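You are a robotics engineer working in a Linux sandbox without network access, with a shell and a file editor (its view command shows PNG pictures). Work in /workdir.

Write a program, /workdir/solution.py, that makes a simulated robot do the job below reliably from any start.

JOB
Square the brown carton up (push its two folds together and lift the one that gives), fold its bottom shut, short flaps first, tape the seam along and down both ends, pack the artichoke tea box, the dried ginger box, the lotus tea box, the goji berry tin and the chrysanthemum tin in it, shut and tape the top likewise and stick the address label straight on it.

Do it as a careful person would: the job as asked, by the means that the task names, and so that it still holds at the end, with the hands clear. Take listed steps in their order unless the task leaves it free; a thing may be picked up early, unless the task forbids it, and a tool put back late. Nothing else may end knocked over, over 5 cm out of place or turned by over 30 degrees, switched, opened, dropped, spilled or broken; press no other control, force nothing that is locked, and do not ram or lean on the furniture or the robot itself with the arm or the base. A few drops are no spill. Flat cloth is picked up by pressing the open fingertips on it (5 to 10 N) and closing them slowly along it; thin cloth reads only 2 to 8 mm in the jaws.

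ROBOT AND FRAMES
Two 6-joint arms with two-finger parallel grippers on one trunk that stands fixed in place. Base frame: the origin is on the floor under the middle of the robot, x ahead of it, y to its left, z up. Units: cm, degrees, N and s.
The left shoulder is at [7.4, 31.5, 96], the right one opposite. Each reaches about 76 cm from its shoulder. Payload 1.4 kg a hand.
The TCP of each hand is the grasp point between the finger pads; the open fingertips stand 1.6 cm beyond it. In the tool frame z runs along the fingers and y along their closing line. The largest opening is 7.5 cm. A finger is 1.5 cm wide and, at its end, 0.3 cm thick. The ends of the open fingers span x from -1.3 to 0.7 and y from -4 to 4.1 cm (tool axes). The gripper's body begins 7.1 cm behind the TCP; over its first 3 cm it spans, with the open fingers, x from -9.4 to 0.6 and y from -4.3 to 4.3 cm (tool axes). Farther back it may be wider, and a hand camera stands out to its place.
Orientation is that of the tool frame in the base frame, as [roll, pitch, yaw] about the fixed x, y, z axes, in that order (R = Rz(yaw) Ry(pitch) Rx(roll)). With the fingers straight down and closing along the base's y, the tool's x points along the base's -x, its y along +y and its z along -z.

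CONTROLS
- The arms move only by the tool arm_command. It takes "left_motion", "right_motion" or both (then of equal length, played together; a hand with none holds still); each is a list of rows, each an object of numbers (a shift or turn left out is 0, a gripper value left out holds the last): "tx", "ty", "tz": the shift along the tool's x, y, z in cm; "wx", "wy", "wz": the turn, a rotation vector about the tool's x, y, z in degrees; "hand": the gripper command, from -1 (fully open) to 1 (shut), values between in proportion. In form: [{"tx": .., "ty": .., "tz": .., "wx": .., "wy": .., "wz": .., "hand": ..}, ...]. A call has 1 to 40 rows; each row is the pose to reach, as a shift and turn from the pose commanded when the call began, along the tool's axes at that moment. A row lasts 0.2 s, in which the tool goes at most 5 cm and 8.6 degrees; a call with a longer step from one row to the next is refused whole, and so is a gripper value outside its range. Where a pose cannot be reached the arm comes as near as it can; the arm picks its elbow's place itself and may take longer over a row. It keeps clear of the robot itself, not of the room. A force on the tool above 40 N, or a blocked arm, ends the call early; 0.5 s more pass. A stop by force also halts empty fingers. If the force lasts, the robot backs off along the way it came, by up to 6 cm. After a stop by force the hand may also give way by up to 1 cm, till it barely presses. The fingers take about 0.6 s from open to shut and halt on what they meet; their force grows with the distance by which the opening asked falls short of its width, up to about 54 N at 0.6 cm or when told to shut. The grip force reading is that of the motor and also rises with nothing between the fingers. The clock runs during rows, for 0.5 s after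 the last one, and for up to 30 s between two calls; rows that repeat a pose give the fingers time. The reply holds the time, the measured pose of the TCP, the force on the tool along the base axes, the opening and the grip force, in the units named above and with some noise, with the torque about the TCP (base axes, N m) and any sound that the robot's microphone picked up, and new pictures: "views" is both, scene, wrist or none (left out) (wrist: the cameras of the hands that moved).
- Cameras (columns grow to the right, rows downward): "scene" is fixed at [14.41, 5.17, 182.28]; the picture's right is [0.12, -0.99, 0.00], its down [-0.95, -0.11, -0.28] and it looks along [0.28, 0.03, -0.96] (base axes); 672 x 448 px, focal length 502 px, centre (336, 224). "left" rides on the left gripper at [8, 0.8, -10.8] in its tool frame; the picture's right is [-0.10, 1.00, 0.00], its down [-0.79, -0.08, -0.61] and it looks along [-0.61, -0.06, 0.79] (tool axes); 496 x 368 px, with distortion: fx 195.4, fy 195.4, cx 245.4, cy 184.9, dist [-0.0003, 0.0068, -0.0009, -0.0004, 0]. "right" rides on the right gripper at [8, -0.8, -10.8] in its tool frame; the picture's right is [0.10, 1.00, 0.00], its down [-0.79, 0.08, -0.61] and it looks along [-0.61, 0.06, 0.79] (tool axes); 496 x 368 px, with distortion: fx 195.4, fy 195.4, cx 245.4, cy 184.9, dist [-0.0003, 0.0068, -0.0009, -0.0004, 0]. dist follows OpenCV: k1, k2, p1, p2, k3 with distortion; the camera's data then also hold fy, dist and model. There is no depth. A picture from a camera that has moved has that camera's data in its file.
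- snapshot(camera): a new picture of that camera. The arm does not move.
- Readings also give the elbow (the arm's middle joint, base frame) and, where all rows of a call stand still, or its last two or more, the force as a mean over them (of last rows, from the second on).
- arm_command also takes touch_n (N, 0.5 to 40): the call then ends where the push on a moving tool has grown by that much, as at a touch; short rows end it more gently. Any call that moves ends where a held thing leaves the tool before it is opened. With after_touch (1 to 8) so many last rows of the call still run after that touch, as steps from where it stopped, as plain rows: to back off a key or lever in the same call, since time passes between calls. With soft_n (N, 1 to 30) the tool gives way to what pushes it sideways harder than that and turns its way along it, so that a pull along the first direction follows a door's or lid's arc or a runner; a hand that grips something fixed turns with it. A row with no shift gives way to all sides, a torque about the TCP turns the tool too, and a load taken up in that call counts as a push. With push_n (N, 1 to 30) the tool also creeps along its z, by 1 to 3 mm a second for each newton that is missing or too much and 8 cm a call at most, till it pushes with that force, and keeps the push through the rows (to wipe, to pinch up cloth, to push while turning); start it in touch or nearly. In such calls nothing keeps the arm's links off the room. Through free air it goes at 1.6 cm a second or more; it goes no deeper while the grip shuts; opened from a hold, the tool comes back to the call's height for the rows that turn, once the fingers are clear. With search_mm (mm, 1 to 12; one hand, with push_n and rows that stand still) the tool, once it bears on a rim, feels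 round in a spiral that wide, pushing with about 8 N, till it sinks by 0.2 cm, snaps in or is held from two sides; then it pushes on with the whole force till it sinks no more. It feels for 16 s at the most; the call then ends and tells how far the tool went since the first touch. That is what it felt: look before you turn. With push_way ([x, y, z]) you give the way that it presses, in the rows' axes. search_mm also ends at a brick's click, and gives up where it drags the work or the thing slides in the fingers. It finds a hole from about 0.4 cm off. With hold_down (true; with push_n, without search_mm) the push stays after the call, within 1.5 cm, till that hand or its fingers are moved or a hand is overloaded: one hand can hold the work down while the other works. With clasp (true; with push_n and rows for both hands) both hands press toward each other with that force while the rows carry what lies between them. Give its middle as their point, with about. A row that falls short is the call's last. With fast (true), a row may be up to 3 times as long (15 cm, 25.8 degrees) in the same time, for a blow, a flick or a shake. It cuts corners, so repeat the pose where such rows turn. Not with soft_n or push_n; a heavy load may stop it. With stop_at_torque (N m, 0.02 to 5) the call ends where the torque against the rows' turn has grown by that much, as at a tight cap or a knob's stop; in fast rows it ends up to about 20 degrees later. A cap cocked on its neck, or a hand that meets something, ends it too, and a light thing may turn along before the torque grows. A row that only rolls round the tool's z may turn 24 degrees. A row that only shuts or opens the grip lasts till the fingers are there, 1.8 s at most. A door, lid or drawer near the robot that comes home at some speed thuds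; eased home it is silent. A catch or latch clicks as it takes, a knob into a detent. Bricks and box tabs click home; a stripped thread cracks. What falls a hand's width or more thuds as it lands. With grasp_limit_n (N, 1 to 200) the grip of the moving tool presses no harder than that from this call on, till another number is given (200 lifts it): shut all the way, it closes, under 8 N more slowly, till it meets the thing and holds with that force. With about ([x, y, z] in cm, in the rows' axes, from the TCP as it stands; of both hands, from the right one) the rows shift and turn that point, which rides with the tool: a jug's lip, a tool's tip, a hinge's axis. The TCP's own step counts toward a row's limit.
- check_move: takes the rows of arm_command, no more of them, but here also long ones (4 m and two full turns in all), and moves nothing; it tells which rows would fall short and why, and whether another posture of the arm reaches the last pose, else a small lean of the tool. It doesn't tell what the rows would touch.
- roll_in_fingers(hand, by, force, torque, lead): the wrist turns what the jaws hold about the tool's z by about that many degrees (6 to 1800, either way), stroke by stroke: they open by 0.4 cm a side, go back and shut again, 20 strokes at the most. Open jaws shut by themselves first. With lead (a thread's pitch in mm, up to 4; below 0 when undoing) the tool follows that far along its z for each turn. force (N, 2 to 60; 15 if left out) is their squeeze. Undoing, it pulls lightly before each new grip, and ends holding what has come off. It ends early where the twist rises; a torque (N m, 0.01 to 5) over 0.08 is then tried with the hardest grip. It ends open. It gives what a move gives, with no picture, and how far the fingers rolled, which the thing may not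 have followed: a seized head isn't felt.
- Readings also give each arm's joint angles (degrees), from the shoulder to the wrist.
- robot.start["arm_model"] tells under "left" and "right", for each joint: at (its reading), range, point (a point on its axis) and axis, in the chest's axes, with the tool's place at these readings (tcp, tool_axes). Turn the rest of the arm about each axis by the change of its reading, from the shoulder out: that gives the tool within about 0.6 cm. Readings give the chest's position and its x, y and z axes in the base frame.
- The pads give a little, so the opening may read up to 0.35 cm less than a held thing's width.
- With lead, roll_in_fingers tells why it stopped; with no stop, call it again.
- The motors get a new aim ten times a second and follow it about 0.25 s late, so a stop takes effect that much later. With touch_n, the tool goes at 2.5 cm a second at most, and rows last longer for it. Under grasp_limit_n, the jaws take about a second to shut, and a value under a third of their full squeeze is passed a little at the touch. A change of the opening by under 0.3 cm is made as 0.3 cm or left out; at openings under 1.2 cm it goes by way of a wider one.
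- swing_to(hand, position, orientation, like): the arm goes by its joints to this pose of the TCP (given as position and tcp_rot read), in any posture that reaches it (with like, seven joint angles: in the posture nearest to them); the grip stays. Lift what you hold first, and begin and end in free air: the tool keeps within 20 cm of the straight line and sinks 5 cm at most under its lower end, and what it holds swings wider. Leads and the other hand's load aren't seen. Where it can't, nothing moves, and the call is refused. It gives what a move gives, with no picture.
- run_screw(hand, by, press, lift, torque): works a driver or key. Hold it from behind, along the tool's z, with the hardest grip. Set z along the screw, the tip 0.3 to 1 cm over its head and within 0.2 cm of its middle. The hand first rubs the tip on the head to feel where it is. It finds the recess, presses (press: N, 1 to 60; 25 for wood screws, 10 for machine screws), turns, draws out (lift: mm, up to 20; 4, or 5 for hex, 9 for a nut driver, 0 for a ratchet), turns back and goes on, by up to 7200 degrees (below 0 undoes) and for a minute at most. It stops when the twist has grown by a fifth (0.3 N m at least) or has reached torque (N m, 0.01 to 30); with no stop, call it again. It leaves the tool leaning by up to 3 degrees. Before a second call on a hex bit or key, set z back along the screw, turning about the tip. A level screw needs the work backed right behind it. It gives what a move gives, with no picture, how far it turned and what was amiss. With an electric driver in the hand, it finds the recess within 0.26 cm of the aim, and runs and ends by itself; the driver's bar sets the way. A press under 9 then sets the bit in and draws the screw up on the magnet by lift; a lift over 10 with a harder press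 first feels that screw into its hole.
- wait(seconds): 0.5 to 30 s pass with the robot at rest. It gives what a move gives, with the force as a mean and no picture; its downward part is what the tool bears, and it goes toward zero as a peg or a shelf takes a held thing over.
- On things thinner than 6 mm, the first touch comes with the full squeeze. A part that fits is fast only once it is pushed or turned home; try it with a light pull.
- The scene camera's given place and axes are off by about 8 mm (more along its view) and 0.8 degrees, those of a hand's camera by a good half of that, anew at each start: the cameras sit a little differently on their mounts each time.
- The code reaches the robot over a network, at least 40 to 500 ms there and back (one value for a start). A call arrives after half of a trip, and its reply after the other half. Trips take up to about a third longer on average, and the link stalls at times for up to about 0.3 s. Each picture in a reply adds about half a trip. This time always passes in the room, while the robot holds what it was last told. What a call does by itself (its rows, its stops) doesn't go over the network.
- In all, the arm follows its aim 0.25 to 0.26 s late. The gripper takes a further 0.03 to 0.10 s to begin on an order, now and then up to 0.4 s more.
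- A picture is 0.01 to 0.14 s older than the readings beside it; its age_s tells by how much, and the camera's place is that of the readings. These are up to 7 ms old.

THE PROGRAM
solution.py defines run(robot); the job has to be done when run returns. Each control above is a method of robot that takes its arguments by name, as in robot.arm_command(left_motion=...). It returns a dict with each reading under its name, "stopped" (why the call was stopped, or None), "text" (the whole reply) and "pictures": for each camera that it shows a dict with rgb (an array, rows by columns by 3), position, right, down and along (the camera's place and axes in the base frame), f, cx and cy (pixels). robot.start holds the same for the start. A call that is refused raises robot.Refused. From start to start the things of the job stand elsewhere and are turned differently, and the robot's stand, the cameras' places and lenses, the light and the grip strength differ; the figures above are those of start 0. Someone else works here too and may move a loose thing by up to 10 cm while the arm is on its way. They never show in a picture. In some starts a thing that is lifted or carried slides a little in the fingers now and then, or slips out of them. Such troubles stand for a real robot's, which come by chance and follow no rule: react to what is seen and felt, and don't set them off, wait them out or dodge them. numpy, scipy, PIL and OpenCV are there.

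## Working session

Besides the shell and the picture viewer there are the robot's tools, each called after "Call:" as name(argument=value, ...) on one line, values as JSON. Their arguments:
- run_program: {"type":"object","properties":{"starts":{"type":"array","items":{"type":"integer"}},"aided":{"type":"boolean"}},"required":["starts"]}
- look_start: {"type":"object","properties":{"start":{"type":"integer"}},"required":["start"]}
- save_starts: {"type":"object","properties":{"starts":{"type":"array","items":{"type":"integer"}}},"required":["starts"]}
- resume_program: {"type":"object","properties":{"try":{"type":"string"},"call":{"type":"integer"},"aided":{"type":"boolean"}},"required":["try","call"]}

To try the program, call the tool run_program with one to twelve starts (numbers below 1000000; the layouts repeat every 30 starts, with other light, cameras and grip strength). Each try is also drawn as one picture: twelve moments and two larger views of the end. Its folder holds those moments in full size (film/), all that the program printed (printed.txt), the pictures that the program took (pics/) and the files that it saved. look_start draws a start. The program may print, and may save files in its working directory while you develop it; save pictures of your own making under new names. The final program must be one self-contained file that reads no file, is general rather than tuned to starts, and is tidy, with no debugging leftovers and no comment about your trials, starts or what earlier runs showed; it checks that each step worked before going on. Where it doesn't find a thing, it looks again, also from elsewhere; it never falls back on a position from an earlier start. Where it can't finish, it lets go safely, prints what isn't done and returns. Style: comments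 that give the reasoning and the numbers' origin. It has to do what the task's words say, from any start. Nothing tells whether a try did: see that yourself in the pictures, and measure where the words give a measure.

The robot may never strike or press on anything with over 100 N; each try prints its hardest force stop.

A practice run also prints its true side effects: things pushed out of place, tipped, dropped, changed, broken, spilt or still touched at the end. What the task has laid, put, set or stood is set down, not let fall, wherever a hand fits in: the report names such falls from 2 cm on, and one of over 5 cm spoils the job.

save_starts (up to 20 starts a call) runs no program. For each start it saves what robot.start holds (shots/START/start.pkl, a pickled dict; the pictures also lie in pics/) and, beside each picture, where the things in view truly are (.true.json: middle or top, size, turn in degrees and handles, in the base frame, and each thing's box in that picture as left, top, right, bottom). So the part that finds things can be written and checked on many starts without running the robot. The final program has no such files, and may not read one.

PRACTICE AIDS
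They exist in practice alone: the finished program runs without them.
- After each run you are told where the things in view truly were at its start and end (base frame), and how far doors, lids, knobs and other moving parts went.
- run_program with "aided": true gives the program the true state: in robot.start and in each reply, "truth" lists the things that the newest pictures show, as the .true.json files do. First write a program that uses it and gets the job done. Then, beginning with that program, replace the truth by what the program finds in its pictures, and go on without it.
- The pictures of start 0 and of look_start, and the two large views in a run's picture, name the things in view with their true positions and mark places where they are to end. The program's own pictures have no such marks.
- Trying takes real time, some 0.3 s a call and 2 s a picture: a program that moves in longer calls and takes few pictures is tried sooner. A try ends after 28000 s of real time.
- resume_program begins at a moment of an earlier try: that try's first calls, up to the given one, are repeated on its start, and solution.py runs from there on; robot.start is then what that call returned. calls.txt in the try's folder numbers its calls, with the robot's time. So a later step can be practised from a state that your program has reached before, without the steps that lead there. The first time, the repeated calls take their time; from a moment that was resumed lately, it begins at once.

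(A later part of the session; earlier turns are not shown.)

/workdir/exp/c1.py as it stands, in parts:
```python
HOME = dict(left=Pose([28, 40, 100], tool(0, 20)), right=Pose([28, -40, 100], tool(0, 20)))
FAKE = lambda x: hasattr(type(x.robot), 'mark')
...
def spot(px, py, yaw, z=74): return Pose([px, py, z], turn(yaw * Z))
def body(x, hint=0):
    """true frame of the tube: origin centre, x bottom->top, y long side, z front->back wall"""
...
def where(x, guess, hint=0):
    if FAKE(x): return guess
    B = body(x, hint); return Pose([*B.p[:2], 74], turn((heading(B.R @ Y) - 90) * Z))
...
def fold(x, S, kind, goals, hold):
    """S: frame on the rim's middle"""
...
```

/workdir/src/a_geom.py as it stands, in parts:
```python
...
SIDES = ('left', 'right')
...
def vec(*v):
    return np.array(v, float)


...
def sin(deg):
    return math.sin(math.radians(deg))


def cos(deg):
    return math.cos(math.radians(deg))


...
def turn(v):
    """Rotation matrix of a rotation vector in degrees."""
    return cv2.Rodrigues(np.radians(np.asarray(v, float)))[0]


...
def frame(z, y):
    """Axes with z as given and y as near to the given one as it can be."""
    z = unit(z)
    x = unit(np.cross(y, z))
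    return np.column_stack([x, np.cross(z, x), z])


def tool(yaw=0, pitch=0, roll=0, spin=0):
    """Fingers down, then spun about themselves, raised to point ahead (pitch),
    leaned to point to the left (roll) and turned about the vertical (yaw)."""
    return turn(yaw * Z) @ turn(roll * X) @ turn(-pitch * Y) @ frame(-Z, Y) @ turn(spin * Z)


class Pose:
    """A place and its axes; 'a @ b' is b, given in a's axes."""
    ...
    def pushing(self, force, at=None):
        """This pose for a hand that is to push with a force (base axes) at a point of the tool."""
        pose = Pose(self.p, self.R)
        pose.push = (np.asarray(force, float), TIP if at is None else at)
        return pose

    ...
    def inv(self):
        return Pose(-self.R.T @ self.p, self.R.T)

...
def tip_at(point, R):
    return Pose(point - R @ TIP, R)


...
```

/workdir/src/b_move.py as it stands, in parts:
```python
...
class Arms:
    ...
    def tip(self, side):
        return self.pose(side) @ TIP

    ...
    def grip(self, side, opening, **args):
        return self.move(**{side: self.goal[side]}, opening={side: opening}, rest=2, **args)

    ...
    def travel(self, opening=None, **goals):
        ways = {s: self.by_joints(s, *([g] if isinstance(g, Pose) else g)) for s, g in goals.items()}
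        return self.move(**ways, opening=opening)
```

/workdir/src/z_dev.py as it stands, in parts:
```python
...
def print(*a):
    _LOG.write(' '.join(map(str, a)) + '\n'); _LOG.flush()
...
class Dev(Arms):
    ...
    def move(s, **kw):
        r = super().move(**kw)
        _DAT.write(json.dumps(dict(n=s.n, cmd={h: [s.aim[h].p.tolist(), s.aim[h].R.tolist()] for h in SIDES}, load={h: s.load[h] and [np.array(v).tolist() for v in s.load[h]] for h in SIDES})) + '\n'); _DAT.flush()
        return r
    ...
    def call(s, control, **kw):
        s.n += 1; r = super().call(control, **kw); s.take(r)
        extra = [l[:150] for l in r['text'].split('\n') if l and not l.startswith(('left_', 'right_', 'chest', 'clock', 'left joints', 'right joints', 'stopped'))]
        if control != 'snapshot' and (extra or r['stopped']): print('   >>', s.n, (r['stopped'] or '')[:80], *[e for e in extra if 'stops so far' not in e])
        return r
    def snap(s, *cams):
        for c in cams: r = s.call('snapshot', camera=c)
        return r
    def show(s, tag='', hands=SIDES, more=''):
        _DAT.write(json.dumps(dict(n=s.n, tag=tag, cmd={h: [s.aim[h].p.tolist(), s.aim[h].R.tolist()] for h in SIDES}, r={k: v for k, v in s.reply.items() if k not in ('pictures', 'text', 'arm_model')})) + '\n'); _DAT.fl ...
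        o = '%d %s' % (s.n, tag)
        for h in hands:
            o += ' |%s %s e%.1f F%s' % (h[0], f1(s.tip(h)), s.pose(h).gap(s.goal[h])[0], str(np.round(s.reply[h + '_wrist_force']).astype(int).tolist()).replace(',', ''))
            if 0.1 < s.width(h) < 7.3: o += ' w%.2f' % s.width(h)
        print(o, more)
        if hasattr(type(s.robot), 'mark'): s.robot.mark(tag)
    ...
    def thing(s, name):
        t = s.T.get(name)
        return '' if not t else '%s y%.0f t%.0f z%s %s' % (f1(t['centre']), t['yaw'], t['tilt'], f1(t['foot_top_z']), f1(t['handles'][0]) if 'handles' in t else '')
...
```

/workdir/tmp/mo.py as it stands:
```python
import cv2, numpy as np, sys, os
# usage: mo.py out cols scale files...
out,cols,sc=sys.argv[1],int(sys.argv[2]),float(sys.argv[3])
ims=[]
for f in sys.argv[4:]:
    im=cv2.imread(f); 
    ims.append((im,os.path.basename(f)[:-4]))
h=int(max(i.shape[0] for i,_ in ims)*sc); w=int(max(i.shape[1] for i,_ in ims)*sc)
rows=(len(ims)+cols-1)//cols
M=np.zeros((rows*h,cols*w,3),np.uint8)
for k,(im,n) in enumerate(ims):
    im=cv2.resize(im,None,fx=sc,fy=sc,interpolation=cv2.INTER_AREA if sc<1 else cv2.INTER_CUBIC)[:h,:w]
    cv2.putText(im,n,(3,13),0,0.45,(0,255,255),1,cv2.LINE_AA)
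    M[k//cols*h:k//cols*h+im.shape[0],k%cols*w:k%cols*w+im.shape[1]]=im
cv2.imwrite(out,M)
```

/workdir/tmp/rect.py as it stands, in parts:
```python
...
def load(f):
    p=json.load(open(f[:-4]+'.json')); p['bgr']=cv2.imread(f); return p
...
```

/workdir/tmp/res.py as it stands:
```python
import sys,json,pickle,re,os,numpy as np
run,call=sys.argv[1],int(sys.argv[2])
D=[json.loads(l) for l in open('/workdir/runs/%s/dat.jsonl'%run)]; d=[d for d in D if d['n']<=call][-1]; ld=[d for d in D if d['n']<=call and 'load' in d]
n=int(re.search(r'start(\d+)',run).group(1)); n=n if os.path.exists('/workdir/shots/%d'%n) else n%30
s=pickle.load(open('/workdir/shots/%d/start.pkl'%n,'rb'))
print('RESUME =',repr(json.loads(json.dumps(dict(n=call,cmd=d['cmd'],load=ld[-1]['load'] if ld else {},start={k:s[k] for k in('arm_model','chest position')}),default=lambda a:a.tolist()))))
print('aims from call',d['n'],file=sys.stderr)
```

View /workdir/tmp/a.png

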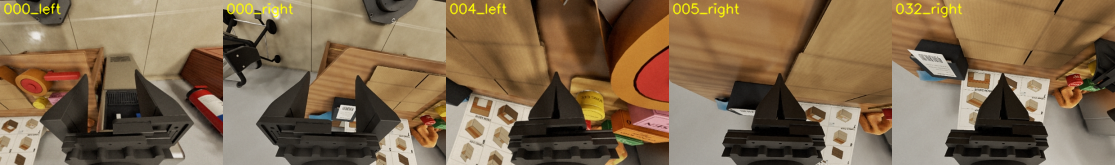

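```bash
cd /workdir; ls runs/003_start0/pics | grep png | tr '\n' ' '; ls tmp/*.png;  python3 tmp/mo.py tmp/a.png 5 0.45 $(ls runs/003_start0/pics/*.png | grep -v 000_ | head -15)
```

```text
000_left.png 000_right.png 000_scene.png 002_left.png 004_left.png 005_left.png 009_left.png 011_left.png 013_left.png 015_left.png 018_left.png 020_right.png 022_right.png 024_right.png 027_right.png 029_scene.png tmp/a.png
tmp/b.png
tmp/m0.png
tmp/m1.png
tmp/m2.png
tmp/m3.png
tmp/m4.png
tmp/z0.png
tmp/z1.png
```

View /workdir/tmp/a.png

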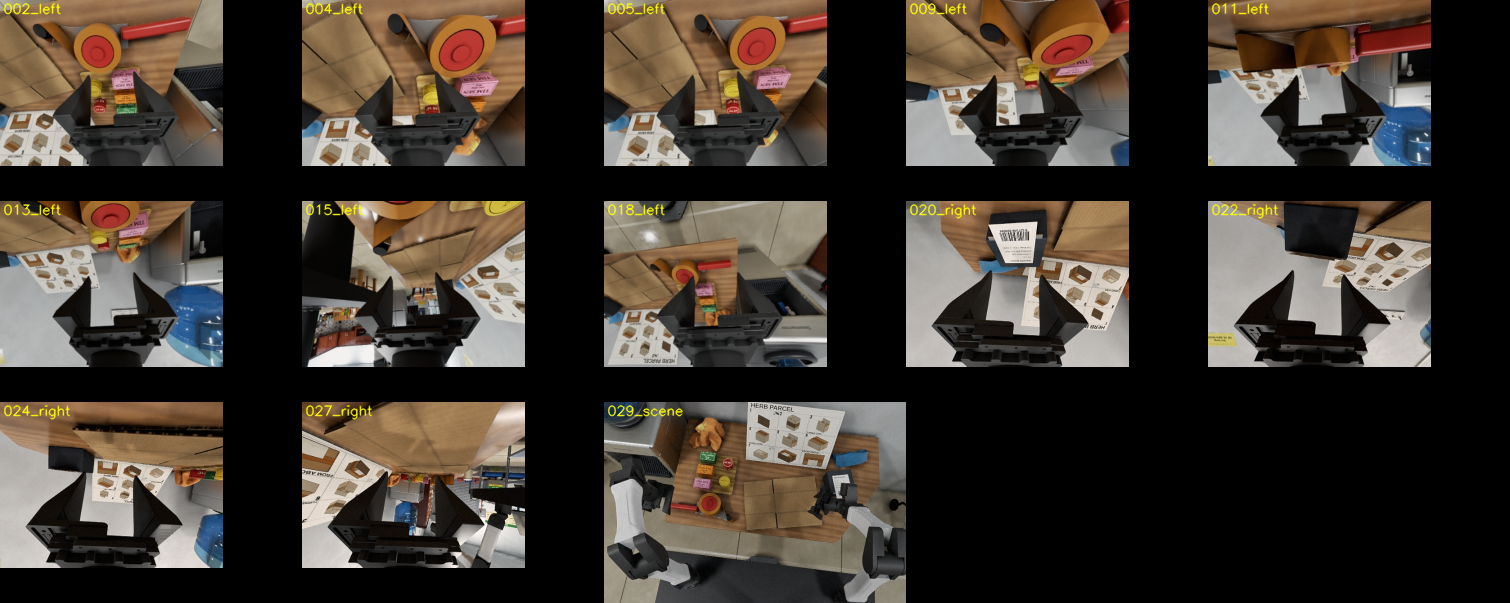

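```bash
cd /workdir; python3 - <<'E'
import cv2,numpy as np
a=cv2.imread('runs/003_start0/pics/004_left.png')[0:180,150:420]
b=cv2.imread('runs/003_start0/pics/009_left.png')[0:180,100:370]
c=cv2.imread('runs/003_start0/pics/029_scene.png')[0:150,300:570]
cv2.imwrite('tmp/a.png',np.vstack([cv2.resize(np.hstack([a,b]),None,fx=2,fy=2,interpolation=cv2.INTER_CUBIC),cv2.resize(c,None,fx=4,fy=4,interpolation=cv2.INTER_CUBIC)]))
E
```

```text
(no output)
```

View /workdir/tmp/a.png

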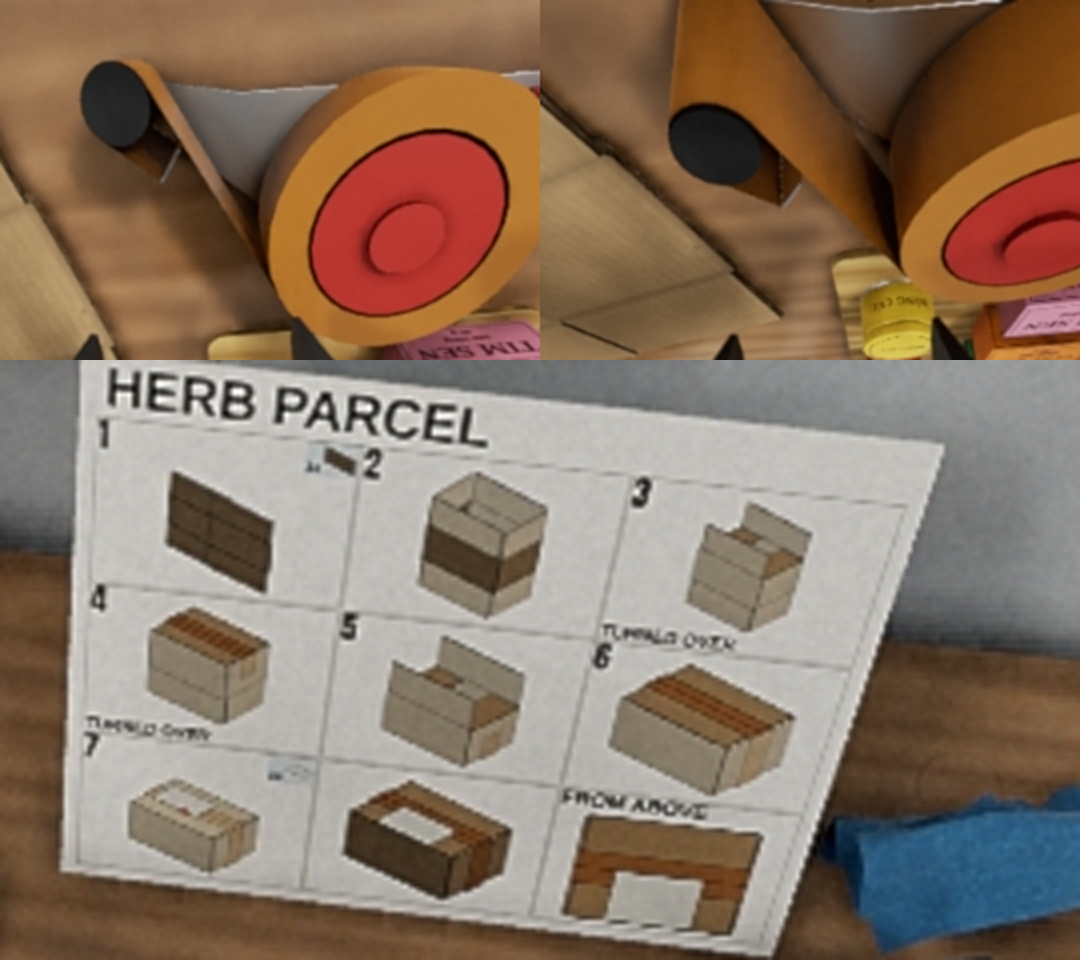

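```bash
cd /workdir; cut -c1-170 runs/018_start89/log.txt | tail -42; cat tmp/s4.py
```

```text
   body (41.0 -4.4 86.6) yaw -27 C (34.2 -0.9 86.6) y-117 t90 bbf=-3 bw=90 rw=90 lw=90 
52 short 12 l f4.0 a17 r5.6 F5 r f4.0 a14 r5.8 F6 C (34.1 -0.9 86.6) y-116 t90 bbf=-3 rbf=12 bw=92 lbf=11 rw=88 lw=88 ltf=1
53 short 35 l f3.5 a28 r5.6 F12 r f3.8 a33 r5.7 F5 C (34.1 -0.9 86.6) y-116 t90 bbf=-3 rbf=31 bw=92 lbf=22 rw=88 lw=88 ltf=1
54 short 60 l f4.2 a55 r5.1 F8 r f4.1 a58 r5.5 F5 C (34.1 -0.9 86.6) y-116 t90 bbf=-3 rbf=56 bw=92 lbf=52 rw=88 lw=88 ltf=1
55 short 85 l f4.6 a85 r5.0 F7 r f4.2 a84 r5.3 F4 C (34.1 -0.9 86.6) y-116 t90 bbf=-3 rbf=81 bw=92 lbf=86 rw=88 lw=88 ltf=1
56 short 110 l f4.6 a111 r4.5 F6 r f4.3 a107 r4.9 F4 C (34.1 -0.9 86.6) y-116 t90 bbf=-3 rbf=103 bw=92 lbf=113 rw=88 lw=88 ltf=1
57 short 125 l f4.5 a126 r4.3 F4 r f4.5 a126 r4.6 F3 C (34.1 -0.9 86.6) y-116 t90 bbf=-3 rbf=121 bw=92 lbf=127 rw=88 lw=88 ltf=1
58 short 140 l f4.5 a141 r4.2 F7 r f4.4 a141 r4.2 F8 C (34.1 -0.9 86.6) y-116 t90 bbf=-3 rbf=134 bw=92 lbf=142 rw=88 lw=88 ltf=1
   body (41.0 -4.3 86.6) yaw -26 C (34.1 -0.9 86.6) y-116 t90 bbf=-3 rbf=134 bw=92 lbf=143 lw=88 ltf=1 
   body (41.0 -4.3 86.6) yaw -26 C (34.1 -0.9 86.6) y-116 t90 bbf=-3 rbf=80 bw=92 lbf=85 lw=88 ltf=1 
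   body (41.0 -4.3 86.6) yaw -26 C (34.1 -0.9 86.6) y-116 t90 bbf=-3 rbf=141 bw=92 lbf=145 lw=88 ltf=1 
   body (41.0 -4.3 86.6) yaw -26 C (34.1 -0.9 86.6) y-116 t90 bbf=-3 rbf=85 bw=92 lbf=88 lw=88 ltf=1 
   body (41.0 -4.3 86.6) yaw -26 C (34.1 -0.9 86.6) y-116 t90 bbf=-3 rbf=85 bw=92 lbf=88 lw=88 ltf=1 
75 long 12 l f6.0 a13 r6.4 F6 r f6.0 a18 r6.0 F10 C (33.9 -0.7 86.6) y-117 t90 bbf=13 rbf=85 bw=92 lbf=88 fbf=13 lw=88 ltf=1
76 long 30 l f5.9 a20 r3.9 F12 r f5.3 a19 r5.7 F7 C (34.3 -0.9 86.6) y-117 t90 bbf=17 rbf=86 bw=92 lbf=88 fbf=14 lw=88 ltf=1 btf=4
77 long 30 l f6.6 a22 r3.7 F8 r f6.4 a24 r5.6 F9 C (34.4 -1.0 86.6) y-118 t90 bbf=22 rbf=86 bw=91 lbf=88 fbf=14 lw=89 ltf=1 btf=4
78 long 50 l f7.1 a108 r0.7 F6 r f7.0 a52 r5.1 F7 C (34.9 -1.2 86.6) y-119 t90 bbf=55 rbf=88 lbf=88 fbf=3 ltf=1 btf=5
79 long 70 l f6.3 a100 r2.3 F9 r f6.8 a80 r4.3 F4 C (36.2 -2.0 86.6) y-122 t90 bbf=82 rbf=89 bw=89 lbf=89 fbf=3 lw=91 ltf=1 ftf=-5 btf=4
80 long 90 l f5.2 a98 r3.4 F10 r f6.1 a93 r3.9 F5 C (37.1 -2.8 86.6) y-122 t90 bbf=90 rbf=90 bw=88 lbf=90 fbf=3 lw=92 ltf=1 ftf=-6 btf=12
   body (44.7 -7.5 86.6) yaw -31 C (38.1 -3.5 86.6) y-121 t90 bbf=74 rbf=88 bw=89 lbf=89 fbf=3 rw=91 lw=91 ltf=1 ftf=-2 
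   body (44.7 -7.5 86.6) yaw -31 C (38.1 -3.5 86.6) y-121 t90 bbf=46 rbf=85 bw=89 lbf=88 fbf=3 rw=91 lw=91 ltf=1 ftf=-2 
   body (45.0 -7.7 86.7) yaw -31 C (38.4 -3.7 86.8) y-121 t91 bbf=54 rbf=86 bw=89 lbf=88 fbf=3 lw=91 ltf=1 ftf=-2 btf=2 
   body (44.8 -7.7 86.6) yaw -31 C (38.2 -3.7 86.6) y-121 t90 bbf=46 rbf=85 bw=89 lbf=88 fbf=3 rw=91 lw=91 ltf=1 btf=1 
   body (44.8 -7.7 86.6) yaw -31 C (38.2 -3.7 86.6) y-121 t90 bbf=46 rbf=85 bw=89 lbf=88 fbf=3 rw=91 lw=91 ltf=1 btf=1 
   body (44.8 -7.7 86.6) yaw -31 C (38.2 -3.7 86.6) y-121 t90 bbf=46 rbf=85 bw=89 lbf=88 fbf=3 rw=91 ltf=1 btf=1 
from kin import *
def hold(E,phi,psi,lean,cam,back=17.6,r=4.5,y=0):
    H=turn(phi*Y)@vec(-back,y,15.52); d=vec(-cos(psi),0,sin(psi))
    return E@tip_at(H+r*d,frame(-d*cos(lean)+Y*sin(lean),cam*vec(sin(psi),0,cos(psi))))
for h in SIDES:
  for yaw0,yaw1 in((-8,-8),(-8,-30)):
    res=[]
    for l0,p0,p1,cam in itertools.product((0,15,30),(10,25,35),(75,85,90),(1,-1)):
        l0*=1 if h=='right' else -1; M=[]
        for dx,dy,x0,x1,back in((0,0,42,42,17.6),(-10,10,41,38,17.6),(5,-5,45,46,17.6),(0,0,42,42,10.1)):
            E0=Pose([x0,-7+dy,74],turn(yaw0*Z))@Pose((back-5)*X); E1=Pose([x1,-7+dy,74],turn(yaw1*Z))@Pose(-7.85*X)
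            P=[hold(E0,0,p0,l0,cam,back,9.5),hold(E0,0,p0,l0,cam,back)]+[hold(E0.toward(E1,t),62*t,p0+(p1-p0)*t,l0,cam,back)+2*t*Z for t in(.33,.66,1)]+[hold(E1,90,p1,l0,cam,back),hold(E1,90,p1,l0,cam,back,9)]
            m,w,Q=path(h,P,scene(dx,dy),2); M.append((min(m/4,w[0]),round(m),w))
            if M[-1][0]<-1: break
        res.append((min(M),(l0,p0,p1,cam)))
    res.sort(reverse=True); print(h,yaw0,yaw1,*['%s %d %.1f %s;'%(p,r[1],float(r[2][0]),r[2][1]) for r,p in res[:6]])
```

```bash
cd /workdir; sed -n 60,76p runs/018_start89/calls.txt | cut -c1-100; cat tmp/s2.py | head -30; cat mk.sh; grep -n "long" runs/017_start89/log.txt | cut -c1-170 | head
```

```text
60 111.8 s wait
61 112.2 s snapshot
62 114.9 s arm_command
63 115.3 s snapshot
64 117.4 s arm_command
65 118.8 s arm_command
66 139.7 s wait
67 140.2 s snapshot
68 142.8 s arm_command
69 143.2 s snapshot
70 145.0 s arm_command
71 145.4 s snapshot
72 149.3 s arm_command
73 151.0 s arm_command
74 152.4 s arm_command
75 154.2 s arm_command
76 155.5 s arm_command
from kin import *
import sys
def clasp(h,c,yaw,g,b,cam,out=0):
    sg=1 if h=='left' else -1; t=vec(-cos(g),0,sin(g)); z=-sg*Y*cos(b)-t*sin(b); y=vec(sin(g),0,cos(g))*sg*cam
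    return Pose(c,turn(yaw*Z))@tip_at(sg*(11.6+out)*Y,frame(z,y))
rot=int(sys.argv[1])
for yaw0,yaw1 in((0,0),(-10,-10),(-20,-20)):
  for h in SIDES:
    res=[]
    for g0,b0,b1,cam in itertools.product((20,30,40,50),(40,52),(30,42,54),(1,-1)):
        M=[]
        for dx,dy,x in((0,0,43),(-10,10,39),(5,-5,46)):
                c=lambda z,d=0:vec(x+d,-8+dy,z)
                P=[clasp(h,c(94,-2),yaw0,g0+10,b0,cam,3),clasp(h,c(85,-2),yaw0,g0,b0,cam,2),clasp(h,c(85,-2),yaw0,g0,b0,cam)]+[clasp(h,c(z,-2-2*t),yaw0+(yaw1-yaw0)*t,g0+rot*t,b0+(b1-b0)*t,cam) for t,z in((0,87),(.3,89),(.6,91),(1,90))]+[clasp(h,c(84.5,3),yaw1,g0+rot,b1,cam),clasp(h,c(84.5,3),yaw1,g0+rot,b1,cam,3)]
                m,w,Q=path(h,P,scene(dx,dy),2); M.append((min(m/4,w[0],(60-abs(np.diff(Q,axis=0)).max())/10 if len(Q)>1 else -9),round(m),w))
                if M[-1][0]<-1: break
        res.append((min(M),(g0,b0,b1,cam)))
    res.sort(reverse=True); print(yaw0,yaw1,h,*['%s %d %.1f %s;'%(p,r[1],float(r[2][0]),r[2][1]) for r,p in res[:4]])
#!/bin/bash
cat "$@" > /workdir/solution.py
14:71 long 12 l f6.0 a9 r5.8 F10 r f6.0 a15 r6.0 F10 C (33.7 -0.9 86.6) y-117 t90 bbf=8 rbf=72 lbf=86 fbf=9  ltf=1
15:72 long 30 l f6.3 a15 r3.1 F10 r f5.7 a14 r5.7 F15 C (34.2 -1.0 86.6) y-118 t90 bbf=11 rbf=72 bw=89 lbf=86 fbf=6 rw=91 lw=91 ltf=1
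16:73 long 30 l f7.1 a15 r3.0 F12 r f7.3 a16 r5.6 F5 C (34.2 -1.0 86.6) y-118 t90 bbf=12 rbf=72 bw=89 lbf=86 fbf=6 rw=91 lw=91 ltf=1
17:74 long 30 l f7.9 a15 r3.0 F10 r f8.6 a17 r5.6 F9 C (34.2 -1.1 86.6) y-118 t90 bbf=12 rbf=72 bw=89 lbf=86 fbf=5 rw=91 lw=91 ltf=1
18:75 long 50 l f8.6 a88 r0.3 F13 r f9.9 a22 r4.2 F17 C (34.2 -1.0 86.6) y-119 t90 bbf=15 rbf=72 bw=88 lbf=86 fbf=3 rw=92 lw=92 ltf=1
19:76 long 50 l f8.4 a88 r0.3 F13 r f12.0 a23 r4.1 F14 C (34.2 -1.0 86.6) y-119 t90 bbf=15 rbf=72 bw=88 lbf=86 fbf=3 rw=92 lw=92 ltf=1
20:77 long 50 l f8.2 a82 r0.3 F13 r f12.0 a23 r4.1 F16 C (34.2 -1.0 86.6) y-119 t90 bbf=15 rbf=73 bw=88 lbf=86 fbf=3 rw=92 lw=92 ltf=1
21:78 long 70 l f8.0 a142 r0.5 F18 r f12.0 a14 r3.8 F21 C (34.7 -1.3 86.6) y-119 t90 bbf=16 rbf=73 bw=88 lbf=86 fbf=3 rw=92 lw=92 ltf=1 ftf=-4
22:79 long 70 l f7.4 a138 r0.5 F19 r f12.0 a12 r3.9 F19 C (34.7 -1.3 86.6) y-119 t90 bbf=16 rbf=73 bw=88 lbf=86 fbf=3 rw=92 lw=92 ltf=1 ftf=-4
23:80 long 70 l f6.8 a130 r0.6 F17 r f12.0 a11 r3.9 F18 C (34.8 -1.3 86.6) y-119 t90 bbf=16 rbf=73 bw=88 lbf=86 fbf=3 rw=92 lw=92 ltf=1 ftf=-4
```

```bash
cd /workdir; cat >> exp/c1.py <<'E'
def flaps(x):
    return ' '.join('%s=%.1f' % (''.join(w[0] for w in n.split()), t['now']) for n, t in x.T.items() if 'now' in t and ('back wall' in n or 'flap' in n and abs(t['now']) > 2))
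def fold_long(x, S, RL=(0, 10, -35), RR=(90, 45, 15), top=18):
    out = dict(left=-X, right=X); H = {s: 7.67 * out[s] for s in SIDES}; f = dict.fromkeys(SIDES, 4.); R = dict(left=tool(*RL), right=tool(*RR))
    e = lambda s, a: -out[s] * sin(a) + Z * cos(a); n = lambda s, a: out[s] * cos(a) + Z * sin(a)
    def P(s, a, f=0, off=0, r=None):
        r = r or 6 - 1.2 * a ** 2 / 8100
        return (S @ tip_at(H[s] + r * e(s, a) + ((.9 if s == 'left' else .5) * cos(a) + .3 * sin(a) + off) * n(s, a), R[s])).pushing(S.R @ (-f * n(s, a)))
    def state(s):
        d = S.inv() @ x.tip(s) - H[s]; r = math.hypot(d @ out[s], d @ Z)
        return math.degrees(math.atan2(-d @ out[s], d @ Z) + .6 / r), r
    y = S.R @ Y; x.move(left=[P('left', 0, 0, -4, 10) + 10 * y, P('left', 0, 0, 2, 9.5) + 6 * y], right=[P('right', 0, 0, -6, 10) + -14 * y, P('right', 0, 0, 2, 9) + -12 * y])
    x.move(**{s: P(s, 0, off=1.5) for s in SIDES}); x.move(**{s: P(s, 0, off=-.3) for s in SIDES}, speed=5)
    now = dict.fromkeys(SIDES, 0)
    for k in range(16):
        a = {s: min(90, now[s] + 12, min(now.values()) + 20) for s in SIDES}
        x.move(**{s: P(s, a[s], f[s]) for s in SIDES}, speed=7)
        now = a if FAKE(x) else {s: state(s)[0] for s in SIDES}
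        print(x.n, *['%s>%.0f f%.1f a%.0f r%.1f' % (s[0], a[s], f[s], *state(s)) for s in SIDES], flaps(x))
        for s in SIDES: f[s] = np.clip(f[s] + (a[s] - now[s]) * .13, 2, top)
        if min(now.values()) > 86: break
    ok = min(now.values()) > 86; a = min(now.values())
    if ok: x.call('wait', seconds=2); body(x, 90)
    x.move(**{s: [P(s, a * .7, f[s] / 2), P(s, a * .4), P(s, a * .3, off=2), P(s, a * .3, off=2) + 6 * Z] for s in SIDES}, speed=10)
    return ok
def hold_both(x, S, y=-8, pitch=60):
    R = tool(90, pitch); P = lambda z, f=0: (S @ tip_at(vec(0, y, z), R)).pushing(-f * Z)
    x.move(right=P(9), opening=dict(right=7.5)); x.move(right=P(4.5), speed=8)
    for z, w, f in ((2.5, 6, 5), (1.2, 4, 8), (.4, 3, 10)):
        x.move(right=P(z, f), opening=dict(right=w), speed=5, rest=2); x.show('hold', ['right'], flaps(x))
HAND = Pose([-18.5, 3.1, -1], frame([sin(10), 0, -cos(10)], -Y)); ROLLER = HAND.inv().p
def take_gun(x):
    x.travel(left=Pose([30, 40, 102], tool(45, 10))); x.snap('scene', 'left')
    t = x.T['red tape gun']; G0 = Pose(t['centre'], turn(t['yaw'] * Z)) @ Pose([14.1, -4.9, 0])
    x.travel(left=G0 @ HAND + 9 * Z, opening=dict(left=5)); x.move(left=G0 @ HAND, speed=8); x.grip('left', 0)
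    x.load['left'] = (4.9 * Z, HAND.inv() @ vec(-15.5, 3.8, 0)); x.move(left=G0 @ HAND + 14 * Z, speed=10); x.show('lift', ['left'], x.thing('red tape gun'))
    if FAKE(x): x.robot.nogun = True
def gun_pose(S, P, lean, f=(0, 0, 0)):
    """roller centre at P (carton frame); lean>0: handle leads (toward +Y)"""
    uu = -Z * cos(lean) - Y * sin(lean); return (S @ Pose(P, np.column_stack([uu, np.cross(-X, uu), -X])) @ HAND).pushing(S.R @ vec(*f), ROLLER)
E
cat > exp/e12.py <<'E'
def main(robot):
    x = Dev(robot); K = where(x, spot(41, -4.4, -27), 90)
    fold(x, K + 17.6 * Z, 'short', (12, 35, 60, 85, 110, 133), (3,)); K = where(x, K, 90)
    if not fold_long(x, K + 17.6 * Z):
        x.travel(**HOME); K = where(x, K, 90); return
    K = where(x, K, 90); hold_both(x, K + 17.6 * Z); take_gun(x)
    x.travel(left=[Pose([36, 30, 104], x.goal['left'].R), gun_pose(K + 17.6 * Z, vec(0, 6, 8), 10)]); x.show('over', ['left'], x.thing('red tape gun')); x.snap('scene', 'right')
E
python3 tmp/res.py 016_start89 46 > tmp/r.py; ./mk.sh src/a_geom.py src/b_move.py src/z_dev.py tmp/r.py exp/c1.py exp/e12.py; python3 tmp/fake.py 89 hold over
```

```text
== 89 t=65 calls 42
>> 61  CLEAR left joint=-1.0 <64 l>12 f4.0 a>
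>> 67  CLEAR arms=1.9 <67 l>48 f4.0 a>
>> 74  right jump [ -0. -17.  28. -19.  -0.   0.] <76 hold |r (37>
>> 84  CLEAR left handle=-0.2 <85 lift |l (37>
>> 86  left hand out of reach row 3 1.0 q[-14.   9.  83.  88.  80.  76.] CLEAR left joint=-1.0 <86 over |l (45>aims from call 46
```

```bash
cd /workdir; sed -i 's/Pose(\[36, 30, 104\], x.goal\[.left.\].R)/Pose([33, 33, 104], turn(-25 * Y) @ x.goal["left"].R)/' exp/e12.py;  ./mk.sh src/a_geom.py src/b_move.py src/z_dev.py tmp/r.py exp/c1.py exp/e12.py; python3 tmp/fake.py 89 over
```

```text
== 89 t=65 calls 42
>> 61  CLEAR left joint=-1.0 <64 l>12 f4.0 a>
>> 67  CLEAR arms=1.9 <67 l>48 f4.0 a>
>> 74  right jump [ -0. -17.  28. -19.  -0.   0.] <76 hold |r (37>
>> 84  CLEAR left handle=-0.2 <85 lift |l (37>
```

View /workdir/tmp/a.png

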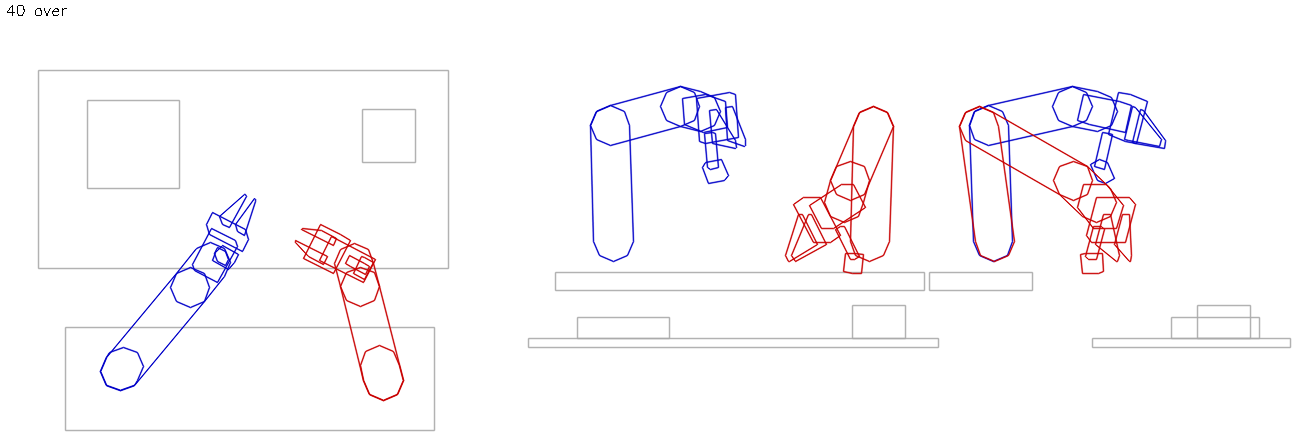

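Call:
resume_program(try="016_start89", call=46, aided=true)

```text
start 89: the program ran to its end; ended at 156 s after 40 calls; force stops 0; side effects: none; picture: runs/019_start89/film.png
truly, at the start (base frame, cm): brown carton middle [46.8, 1.0, 74.2], turned -90.0 degrees; artichoke tea box middle [65.0, 31.5, 76.8], turned -90.0 degrees; brown carton inside top [42.3, 1.0, 81.8], turned -90.0 degrees; dried ginger box middle [57.6, 31.5, 76.8], turned -90.0 degrees; lotus tea box middle [50.2, 31.5, 76.8], turned -90.0 degrees; goji berry tin middle [62.8, 20.7, 76.8], turned -90.0 degrees; chrysanthemum tin middle [52.8, 20.7, 76.8], turned -90.0 degrees; address label middle [57.7, -31.5, 81.5], turned -90.0 degrees; brown carton front bottom flap middle [37.9, 1.0, 74.2], turned to 0.0 degrees (shut 90.0, open 0.0); brown carton left bottom flap middle [38.3, 4.5, 74.8], turned to 0.0 degrees (shut 90.0, open 0.0); brown carton back bottom flap middle [37.9, -14.0, 75.1], turned to 0.0 degrees (shut 90.0, open 0.0); brown carton left wall middle [46.8, 4.5, 74.8], turned to 2.0 degrees (shut 90.0, open 0.0); brown carton back wall middle [46.8, -14.0, 75.1], turned to 178.0 degrees (shut 90.0, open 0.0); red tape gun middle [39.3, 29.0, 76.9], turned -90.0 degrees; brown carton left top flap middle [55.3, 4.5, 74.8], turned to 0.0 degrees (shut 90.0, open 0.0); brown carton front top flap middle [55.7, 1.0, 74.2], turned to 0.0 degrees (shut 90.0, open 0.0)
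truly, at the end (base frame, cm): brown carton middle [34.8, -1.0, 86.6], turned -141.0 degrees; artichoke tea box middle [65.0, 31.5, 76.8], turned -90.0 degrees; brown carton inside top [39.6, -6.9, 91.1], turned -141.0 degrees; dried ginger box middle [57.6, 31.5, 76.8], turned -90.0 degrees; lotus tea box middle [50.2, 31.5, 76.8], turned -90.0 degrees; goji berry tin middle [62.8, 20.7, 76.8], turned -90.0 degrees; chrysanthemum tin middle [52.8, 20.7, 76.8], turned -90.0 degrees; address label middle [57.7, -31.5, 81.5], turned -90.0 degrees; red tape gun middle [39.3, 29.0, 76.9], turned -90.0 degrees; brown carton right wall middle [30.9, -14.0, 86.6], turned to 89.5 degrees (shut 90.0, open 0.0); brown carton right bottom flap middle [33.7, -11.7, 92.3], turned to 74.8 degrees (shut 90.0, open 0.0); brown carton back bottom flap middle [44.3, -12.9, 95.5], turned to 1.3 degrees (shut 90.0, open 0.0); brown carton right top flap middle [30.9, -14.0, 78.2], turned to -0.0 degrees (shut 90.0, open 0.0); brown carton back wall middle [44.4, -13.0, 86.6], turned to 90.5 degrees (shut 90.0, open 0.0); herb order board middle [57.8, 26.5, 74.4], turned -90.0 degrees; brown carton back top flap middle [44.3, -13.0, 77.8], turned to 0.1 degrees (shut 90.0, open 0.0)
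truly, parts that move: brown carton front bottom flap turns from 90 (shut) to 0 (open) degrees: 0 at the start, 0 to 15.6 on the way, 4.2 at the end; brown carton left bottom flap turns from 90 (shut) to 0 (open) degrees: 0 at the start, 0 to 138.8 on the way, 82 at the end; brown carton back bottom flap turns from 90 (shut) to 0 (open) degrees: 0 at the start, -2.7 to 15 on the way, 1.3 at the end; brown carton left wall turns from 90 (shut) to 0 (open) degrees: 2 at the start, 2 to 90.6 on the way, 89.5 at the end; brown carton back wall turns from 90 (shut) to 0 (open) degrees: 178 at the start, 89.3 to 178 on the way, 90.5 at the end; brown carton left top flap turns from 90 (shut) to 0 (open) degrees: 0 at the start, 0 to 1.3 on the way, 1.3 at the end; brown carton front top flap turns from 90 (shut) to 0 (open) degrees: 0 at the start, -1.4 to 0.5 on the way, 0.2 at the end; brown carton right bottom flap turns from 90 (shut) to 0 (open) degrees: -0 at the start, -0 to 126.8 on the way, 74.8 at the end
```

```bash
cd /workdir; cut -c1-170 runs/019_start89/log.txt
```

```text
   body (41.0 -4.4 86.6) yaw -27 C (34.2 -0.9 86.6) y-117 t90 bbf=-3 bw=90 rw=90 lw=90 
52 short 12 l f4.0 a17 r5.6 F6 r f4.0 a13 r5.7 F5 C (34.1 -1.0 86.6) y-117 t90 bbf=-3 rbf=12 bw=91 lbf=11 rw=89 lw=89 ltf=1
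53 short 35 l f3.5 a28 r5.5 F8 r f3.9 a33 r5.6 F7 C (34.1 -1.0 86.6) y-117 t90 bbf=-3 rbf=31 bw=91 lbf=22 rw=89 lw=89 ltf=1
54 short 60 l f4.1 a55 r5.0 F6 r f4.1 a58 r5.5 F6 C (34.1 -1.0 86.6) y-117 t90 bbf=-3 rbf=56 bw=91 lbf=51 rw=89 lw=89 ltf=1
55 short 85 l f4.5 a82 r4.9 F8 r f4.3 a83 r5.3 F4 C (34.0 -1.0 86.6) y-117 t90 bbf=-3 rbf=80 bw=91 lbf=82 rw=89 lw=89 ltf=1
56 short 110 l f4.8 a111 r4.3 F8 r f4.4 a109 r4.9 F3 C (34.0 -1.0 86.6) y-117 t90 bbf=-3 rbf=105 bw=91 lbf=112 rw=89 lw=89 ltf=1
57 short 133 l f4.8 a138 r4.2 F6 r f4.4 a133 r4.3 F3 C (34.0 -1.0 86.6) y-117 t90 bbf=-3 rbf=126 bw=91 lbf=139 rw=89 lw=89 ltf=1
   body (40.8 -4.5 86.6) yaw -27 C (34.0 -1.0 86.6) y-117 t90 bbf=-3 rbf=127 bw=91 lbf=139 lw=89 ltf=1 
   body (40.9 -4.5 86.6) yaw -27 C (34.1 -1.0 86.6) y-117 t90 bbf=-3 rbf=75 bw=91 lbf=82 lw=89 ltf=1 
   body (40.9 -4.5 86.6) yaw -27 C (34.1 -1.0 86.6) y-117 t90 bbf=-3 rbf=75 bw=91 lbf=82 lw=89 ltf=1 
68 l>12 f4.0 a9 r6.1 r>12 f4.0 a10 r5.5 bbf=9.1 rbf=75.0 bw=90.4 lbf=82.3 fbf=11.9
69 l>21 f4.4 a9 r6.1 r>22 f4.3 a10 r5.5 bbf=9.0 rbf=75.1 bw=90.5 lbf=82.3 fbf=12.3
70 l>21 f5.9 a10 r6.0 r>22 f5.8 a12 r5.5 bbf=8.8 rbf=75.2 bw=90.6 lbf=82.3 fbf=12.9
71 l>22 f7.3 a11 r6.0 r>24 f7.2 a13 r5.4 bbf=8.9 rbf=75.3 bw=90.6 lbf=82.3 fbf=13.1
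72 l>23 f8.8 a12 r6.0 r>25 f8.6 a13 r5.4 bbf=8.8 rbf=75.5 bw=90.7 lbf=82.3 fbf=13.7
73 l>24 f10.2 a13 r5.9 r>25 f10.1 a14 r5.4 bbf=8.6 rbf=75.7 bw=90.8 lbf=82.3 fbf=14.3
74 l>25 f11.6 a14 r5.9 r>26 f11.6 a14 r5.4 bbf=8.6 rbf=76.0 bw=90.8 lbf=82.3 fbf=14.8
75 l>26 f13.0 a16 r5.9 r>26 f13.1 a14 r5.3 bbf=8.6 rbf=76.3 bw=90.9 lbf=82.3 fbf=15.4
   >> 76 stopped in row 1 (right hand): the arm was blocked (hand on something outside); 
76 l>28 f14.5 a0 r6.4 r>26 f14.6 a-4 r5.8 bbf=2.7 rbf=74.8 bw=90.4 lbf=82.3 fbf=4.5
   >> 77 
77 l>12 f18.0 a23 r6.0 r>8 f18.0 a21 r5.8 bbf=7.6 rbf=75.2 bw=91.0 lbf=82.3 fbf=14.8
   >> 78 
78 l>35 f16.6 a24 r5.9 r>33 f16.4 a22 r4.8 bbf=7.7 rbf=75.8 bw=91.0 lbf=82.6 fbf=15.6 btf=2.4
   >> 79 stopped in row 1 (right hand): the arm was blocked (hand on something outside); 
79 l>36 f18.0 a0 r6.3 r>34 f17.8 a-5 r5.1 rbf=74.9 bw=89.7 lbf=82.3 fbf=3.2
   >> 80 
80 l>12 f18.0 a44 r5.9 r>7 f18.0 a45 r6.7 bbf=8.8 rbf=75.2 bw=90.7 lbf=82.3 fbf=13.6
   >> 81 
81 l>56 f13.9 a77 r15.1 r>57 f13.0 a68 r15.7 bbf=12.3 rbf=75.2 bw=89.7 lbf=82.0 fbf=9.6 btf=3.3
   >> 82 
82 l>88 f11.1 a79 r14.9 r>80 f11.6 a70 r15.2 bbf=13.0 rbf=75.6 bw=89.7 lbf=82.0 fbf=9.9 btf=2.2
   >> 83 
83 l>90 f12.3 a85 r14.8 r>82 f12.9 a71 r15.1 bbf=15.0 rbf=76.0 bw=89.3 lbf=82.0 fbf=8.8 btf=3.1
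   >> 84 
   >> 85 
   body (39.6 -7.0 86.6) yaw -51 C (34.8 -1.0 86.6) y-141 t90 bbf=1 rbf=75 bw=90 lbf=82 fbf=4 rw=90 ltf=1 
```

```bash
cd /workdir; cat exp/e10.py; grep -v ">>" runs/016_start89/log.txt | cut -c1-150 | head -16; head -c 600 runs/016_start89/calls.txt | tail -3; ls runs/016_start89; tail -8 runs/014_start89/log.txt | cut -c1-150; grep -n "free" runs/014_start*/log.txt | cut -c1-160
```

```text
def main(robot):
    x = Dev(robot); V = variant(robot); K = drag(x, 3)
    top, hold, back, up, rot = {0: (140, 0, 10.55, 11.85, 58), 2: (135, 8, 12.55, 11, 65), 3: (147, 0, 11.5, 10.5, 62)}[V]
    K = erect(x, K, spot(41, -8, -10), top, hold)
    x.travel(right=Pose([27, -32, 100], tool(55, 25))); x.snap('left'); K = where(x, K); x.call('wait', seconds=3); x.show('rest', [], x.carton())
    K1 = spot(41, -6, -10)
    tip_over(x, K @ Pose(12.55 * X), back, up, K1 @ Pose(-7.85 * X), 3, rot); K = where(x, spot(41, -6, -30)); S = K + 17.6 * Z
    fold_short(x, S, top); K = where(x, K); S = K + 17.6 * Z
    fold_long(x, S); K = where(x, K)
    x.travel(**HOME); x.snap('scene')
   body (41.0 -8.7 81.9) yaw -8 C (41.0 -8.7 74.2) y-98 t0 bw=88 lw=92 ltf=1 rw=92 
36 pinch |r (32.4 -7.2 92.5) e0.8 F[0 0 0] w0.27 C (40.0 -8.0 75.1) y-98 t7 bbf=-18 bw=86 lw=94 ltf=1 rw=94
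37 up0.3 |r (32.4 -3.2 98.1) e1.1 F[0 -2 -2] w0.27 C (34.3 -3.4 78.9) y-106 t24 bbf=-19 bw=86 lw=94 ltf=1 rw=94
38 up0.7 |r (33.1 -1.0 101.6) e1.0 F[-2 -4 -1] w0.26 C (27.3 1.6 83.5) y-111 t50 bbf=-12 bw=86 lw=94 ltf=1 rw=94
39 up1.0 |r (33.0 -1.3 101.6) e0.5 F[-4 -2 -3] w0.26 C (21.5 5.5 87.5) y-116 t76 bbf=-8 bw=90 lw=90 ltf=1 rw=90
40 hang |r (38.1 -4.0 104.4) e0.3 F[-1 0 -2] w0.26 
   body (33.2 -0.5 92.3) yaw -27 C (26.6 2.9 90.4) y-117 t76 bbf=-8 bw=90 lw=90 ltf=1 rw=90 
42 phi64 |r (39.8 -5.5 100.5) e0.9 F[1 0 1] w0.26 C (28.1 1.4 86.8) y-117 t77 bbf=-8 bw=90 lw=90 ltf=1 rw=90
43 phi77 |r (43.6 -7.5 98.5) e1.2 F[-6 -2 -4] w0.26 C (30.7 0.0 87.0) y-117 t86 bw=90 lw=90 ltf=1 rw=90
44 phi90 |r (47.3 -9.1 96.9) e1.4 F[-6 -1 3] w0.26 C (34.3 -1.0 86.7) y-117 t90 bbf=4 bw=90 lw=90 btf=4 ltf=1 rw=90
46 free |r (48.1 -9.5 101.8) e0.2 F[-6 -2 -4] w2.46 
   body (41.0 -4.4 86.6) yaw -27 C (34.2 -0.9 86.6) y-117 t90 bbf=-3 bw=90 lw=90 btf=1 ltf=1 rw=90 
51 short20 |l (45.8 5.2 96.1) e1.0 F[1 3 1] |r (36.4 -13.6 96.3) e0.6 F[-2 -5 1] C (34.2 -1.0 86.6) y-116 t90 bbf=-3 lbf=8 bw=90 lw=90 btf=1 ltf=1 rbf
52 short60 |l (46.1 4.7 94.6) e3.5 F[3 5 3] |r (37.2 -11.9 94.3) e1.7 F[0 -4 3] C (34.2 -1.0 86.6) y-116 t90 bbf=-3 lbf=15 bw=90 lw=90 btf=1 ltf=1 rbf
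53 short100 |l (46.1 3.7 92.1) e4.0 F[2 4 3] |r (37.5 -11.1 90.8) e1.8 F[2 -1 5] C (33.6 -2.0 86.6) y-117 t90 bbf=-3 lbf=15 bw=92 lw=88 btf=1 ltf=1 rb
54 short135 |l (46.2 3.1 91.0) e4.0 F[-2 3 10] |r (38.5 -11.1 89.2) e1.7 F[1 0 9] C (33.4 -3.0 86.6) y-116 t90 bbf=-4 lbf=14 bw=92 lw=88 btf=1 ltf=1 r
27 55.9 s arm_command
28 59.0 s arm_command
29 59.4 scalls.txt
dat.jsonl
film
film.png
log.txt
pics
printed.txt
solution.py
51 off |l (45.0 -5.8 97.1) e0.0 F[-2 1 1] |r (39.2 -17.9 97.4) e2.2 F[-3 0 -3] 
   body (42.3 -11.7 81.6) yaw -26 pitch -15 C (44.1 -12.6 74.2) y-116 t0 lw=92 bw=88 ltf=1 rw=92 
55 long20 |l (36.6 -8.1 95.8) e1.2 F[-3 4 -1] |r (46.3 -14.1 93.5) e3.7 F[-3 -1 -1] C (44.1 -12.6 74.2) y-116 t0 lw=92 bw=88 ltf=1 rw=92
56 long60 |l (37.6 -8.4 91.9) e3.2 F[0 0 2] |r (45.0 -13.8 90.9) e3.6 F[-1 -1 -1] C (44.1 -12.6 74.2) y-116 t0 lw=92 bw=88 ltf=1 rw=92
57 long90 |l (37.6 -8.9 90.4) e2.8 F[-2 3 2] |r (46.0 -13.6 90.0) e2.4 F[1 0 2] C (44.1 -12.7 74.2) y-115 t0 bbf=4 lw=92 bw=88 ltf=1 rw=92
   body (42.2 -11.8 81.6) yaw -25 pitch -15 C (44.1 -12.7 74.2) y-115 t0 bbf=4 lw=92 bw=88 ltf=1 rw=92 
59 off |l (35.8 -8.3 98.7) e0.5 F[2 -3 0] |r (48.8 -14.5 97.4) e1.7 F[-7 1 -2] 
   body (42.3 -11.8 81.6) yaw -25 pitch -16 C (44.2 -12.7 74.2) y-115 t0 bbf=2 lw=92 bw=88 ltf=1 rw=92 
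runs/014_start29/log.txt:16:26 free |r (38.2 -23.1 92.9) e0.4 F[-1 0 -2] w1.10 C (41.0 -8.0 74.2) y-98 t0 bw=99 ltf=1 rw=81
runs/014_start89/log.txt:16:27 free |r (38.3 -22.9 92.8) e0.4 F[-1 1 -2] w1.10 C (41.0 -8.7 74.2) y-98 t0 bw=88 ltf=1 rw=92
```

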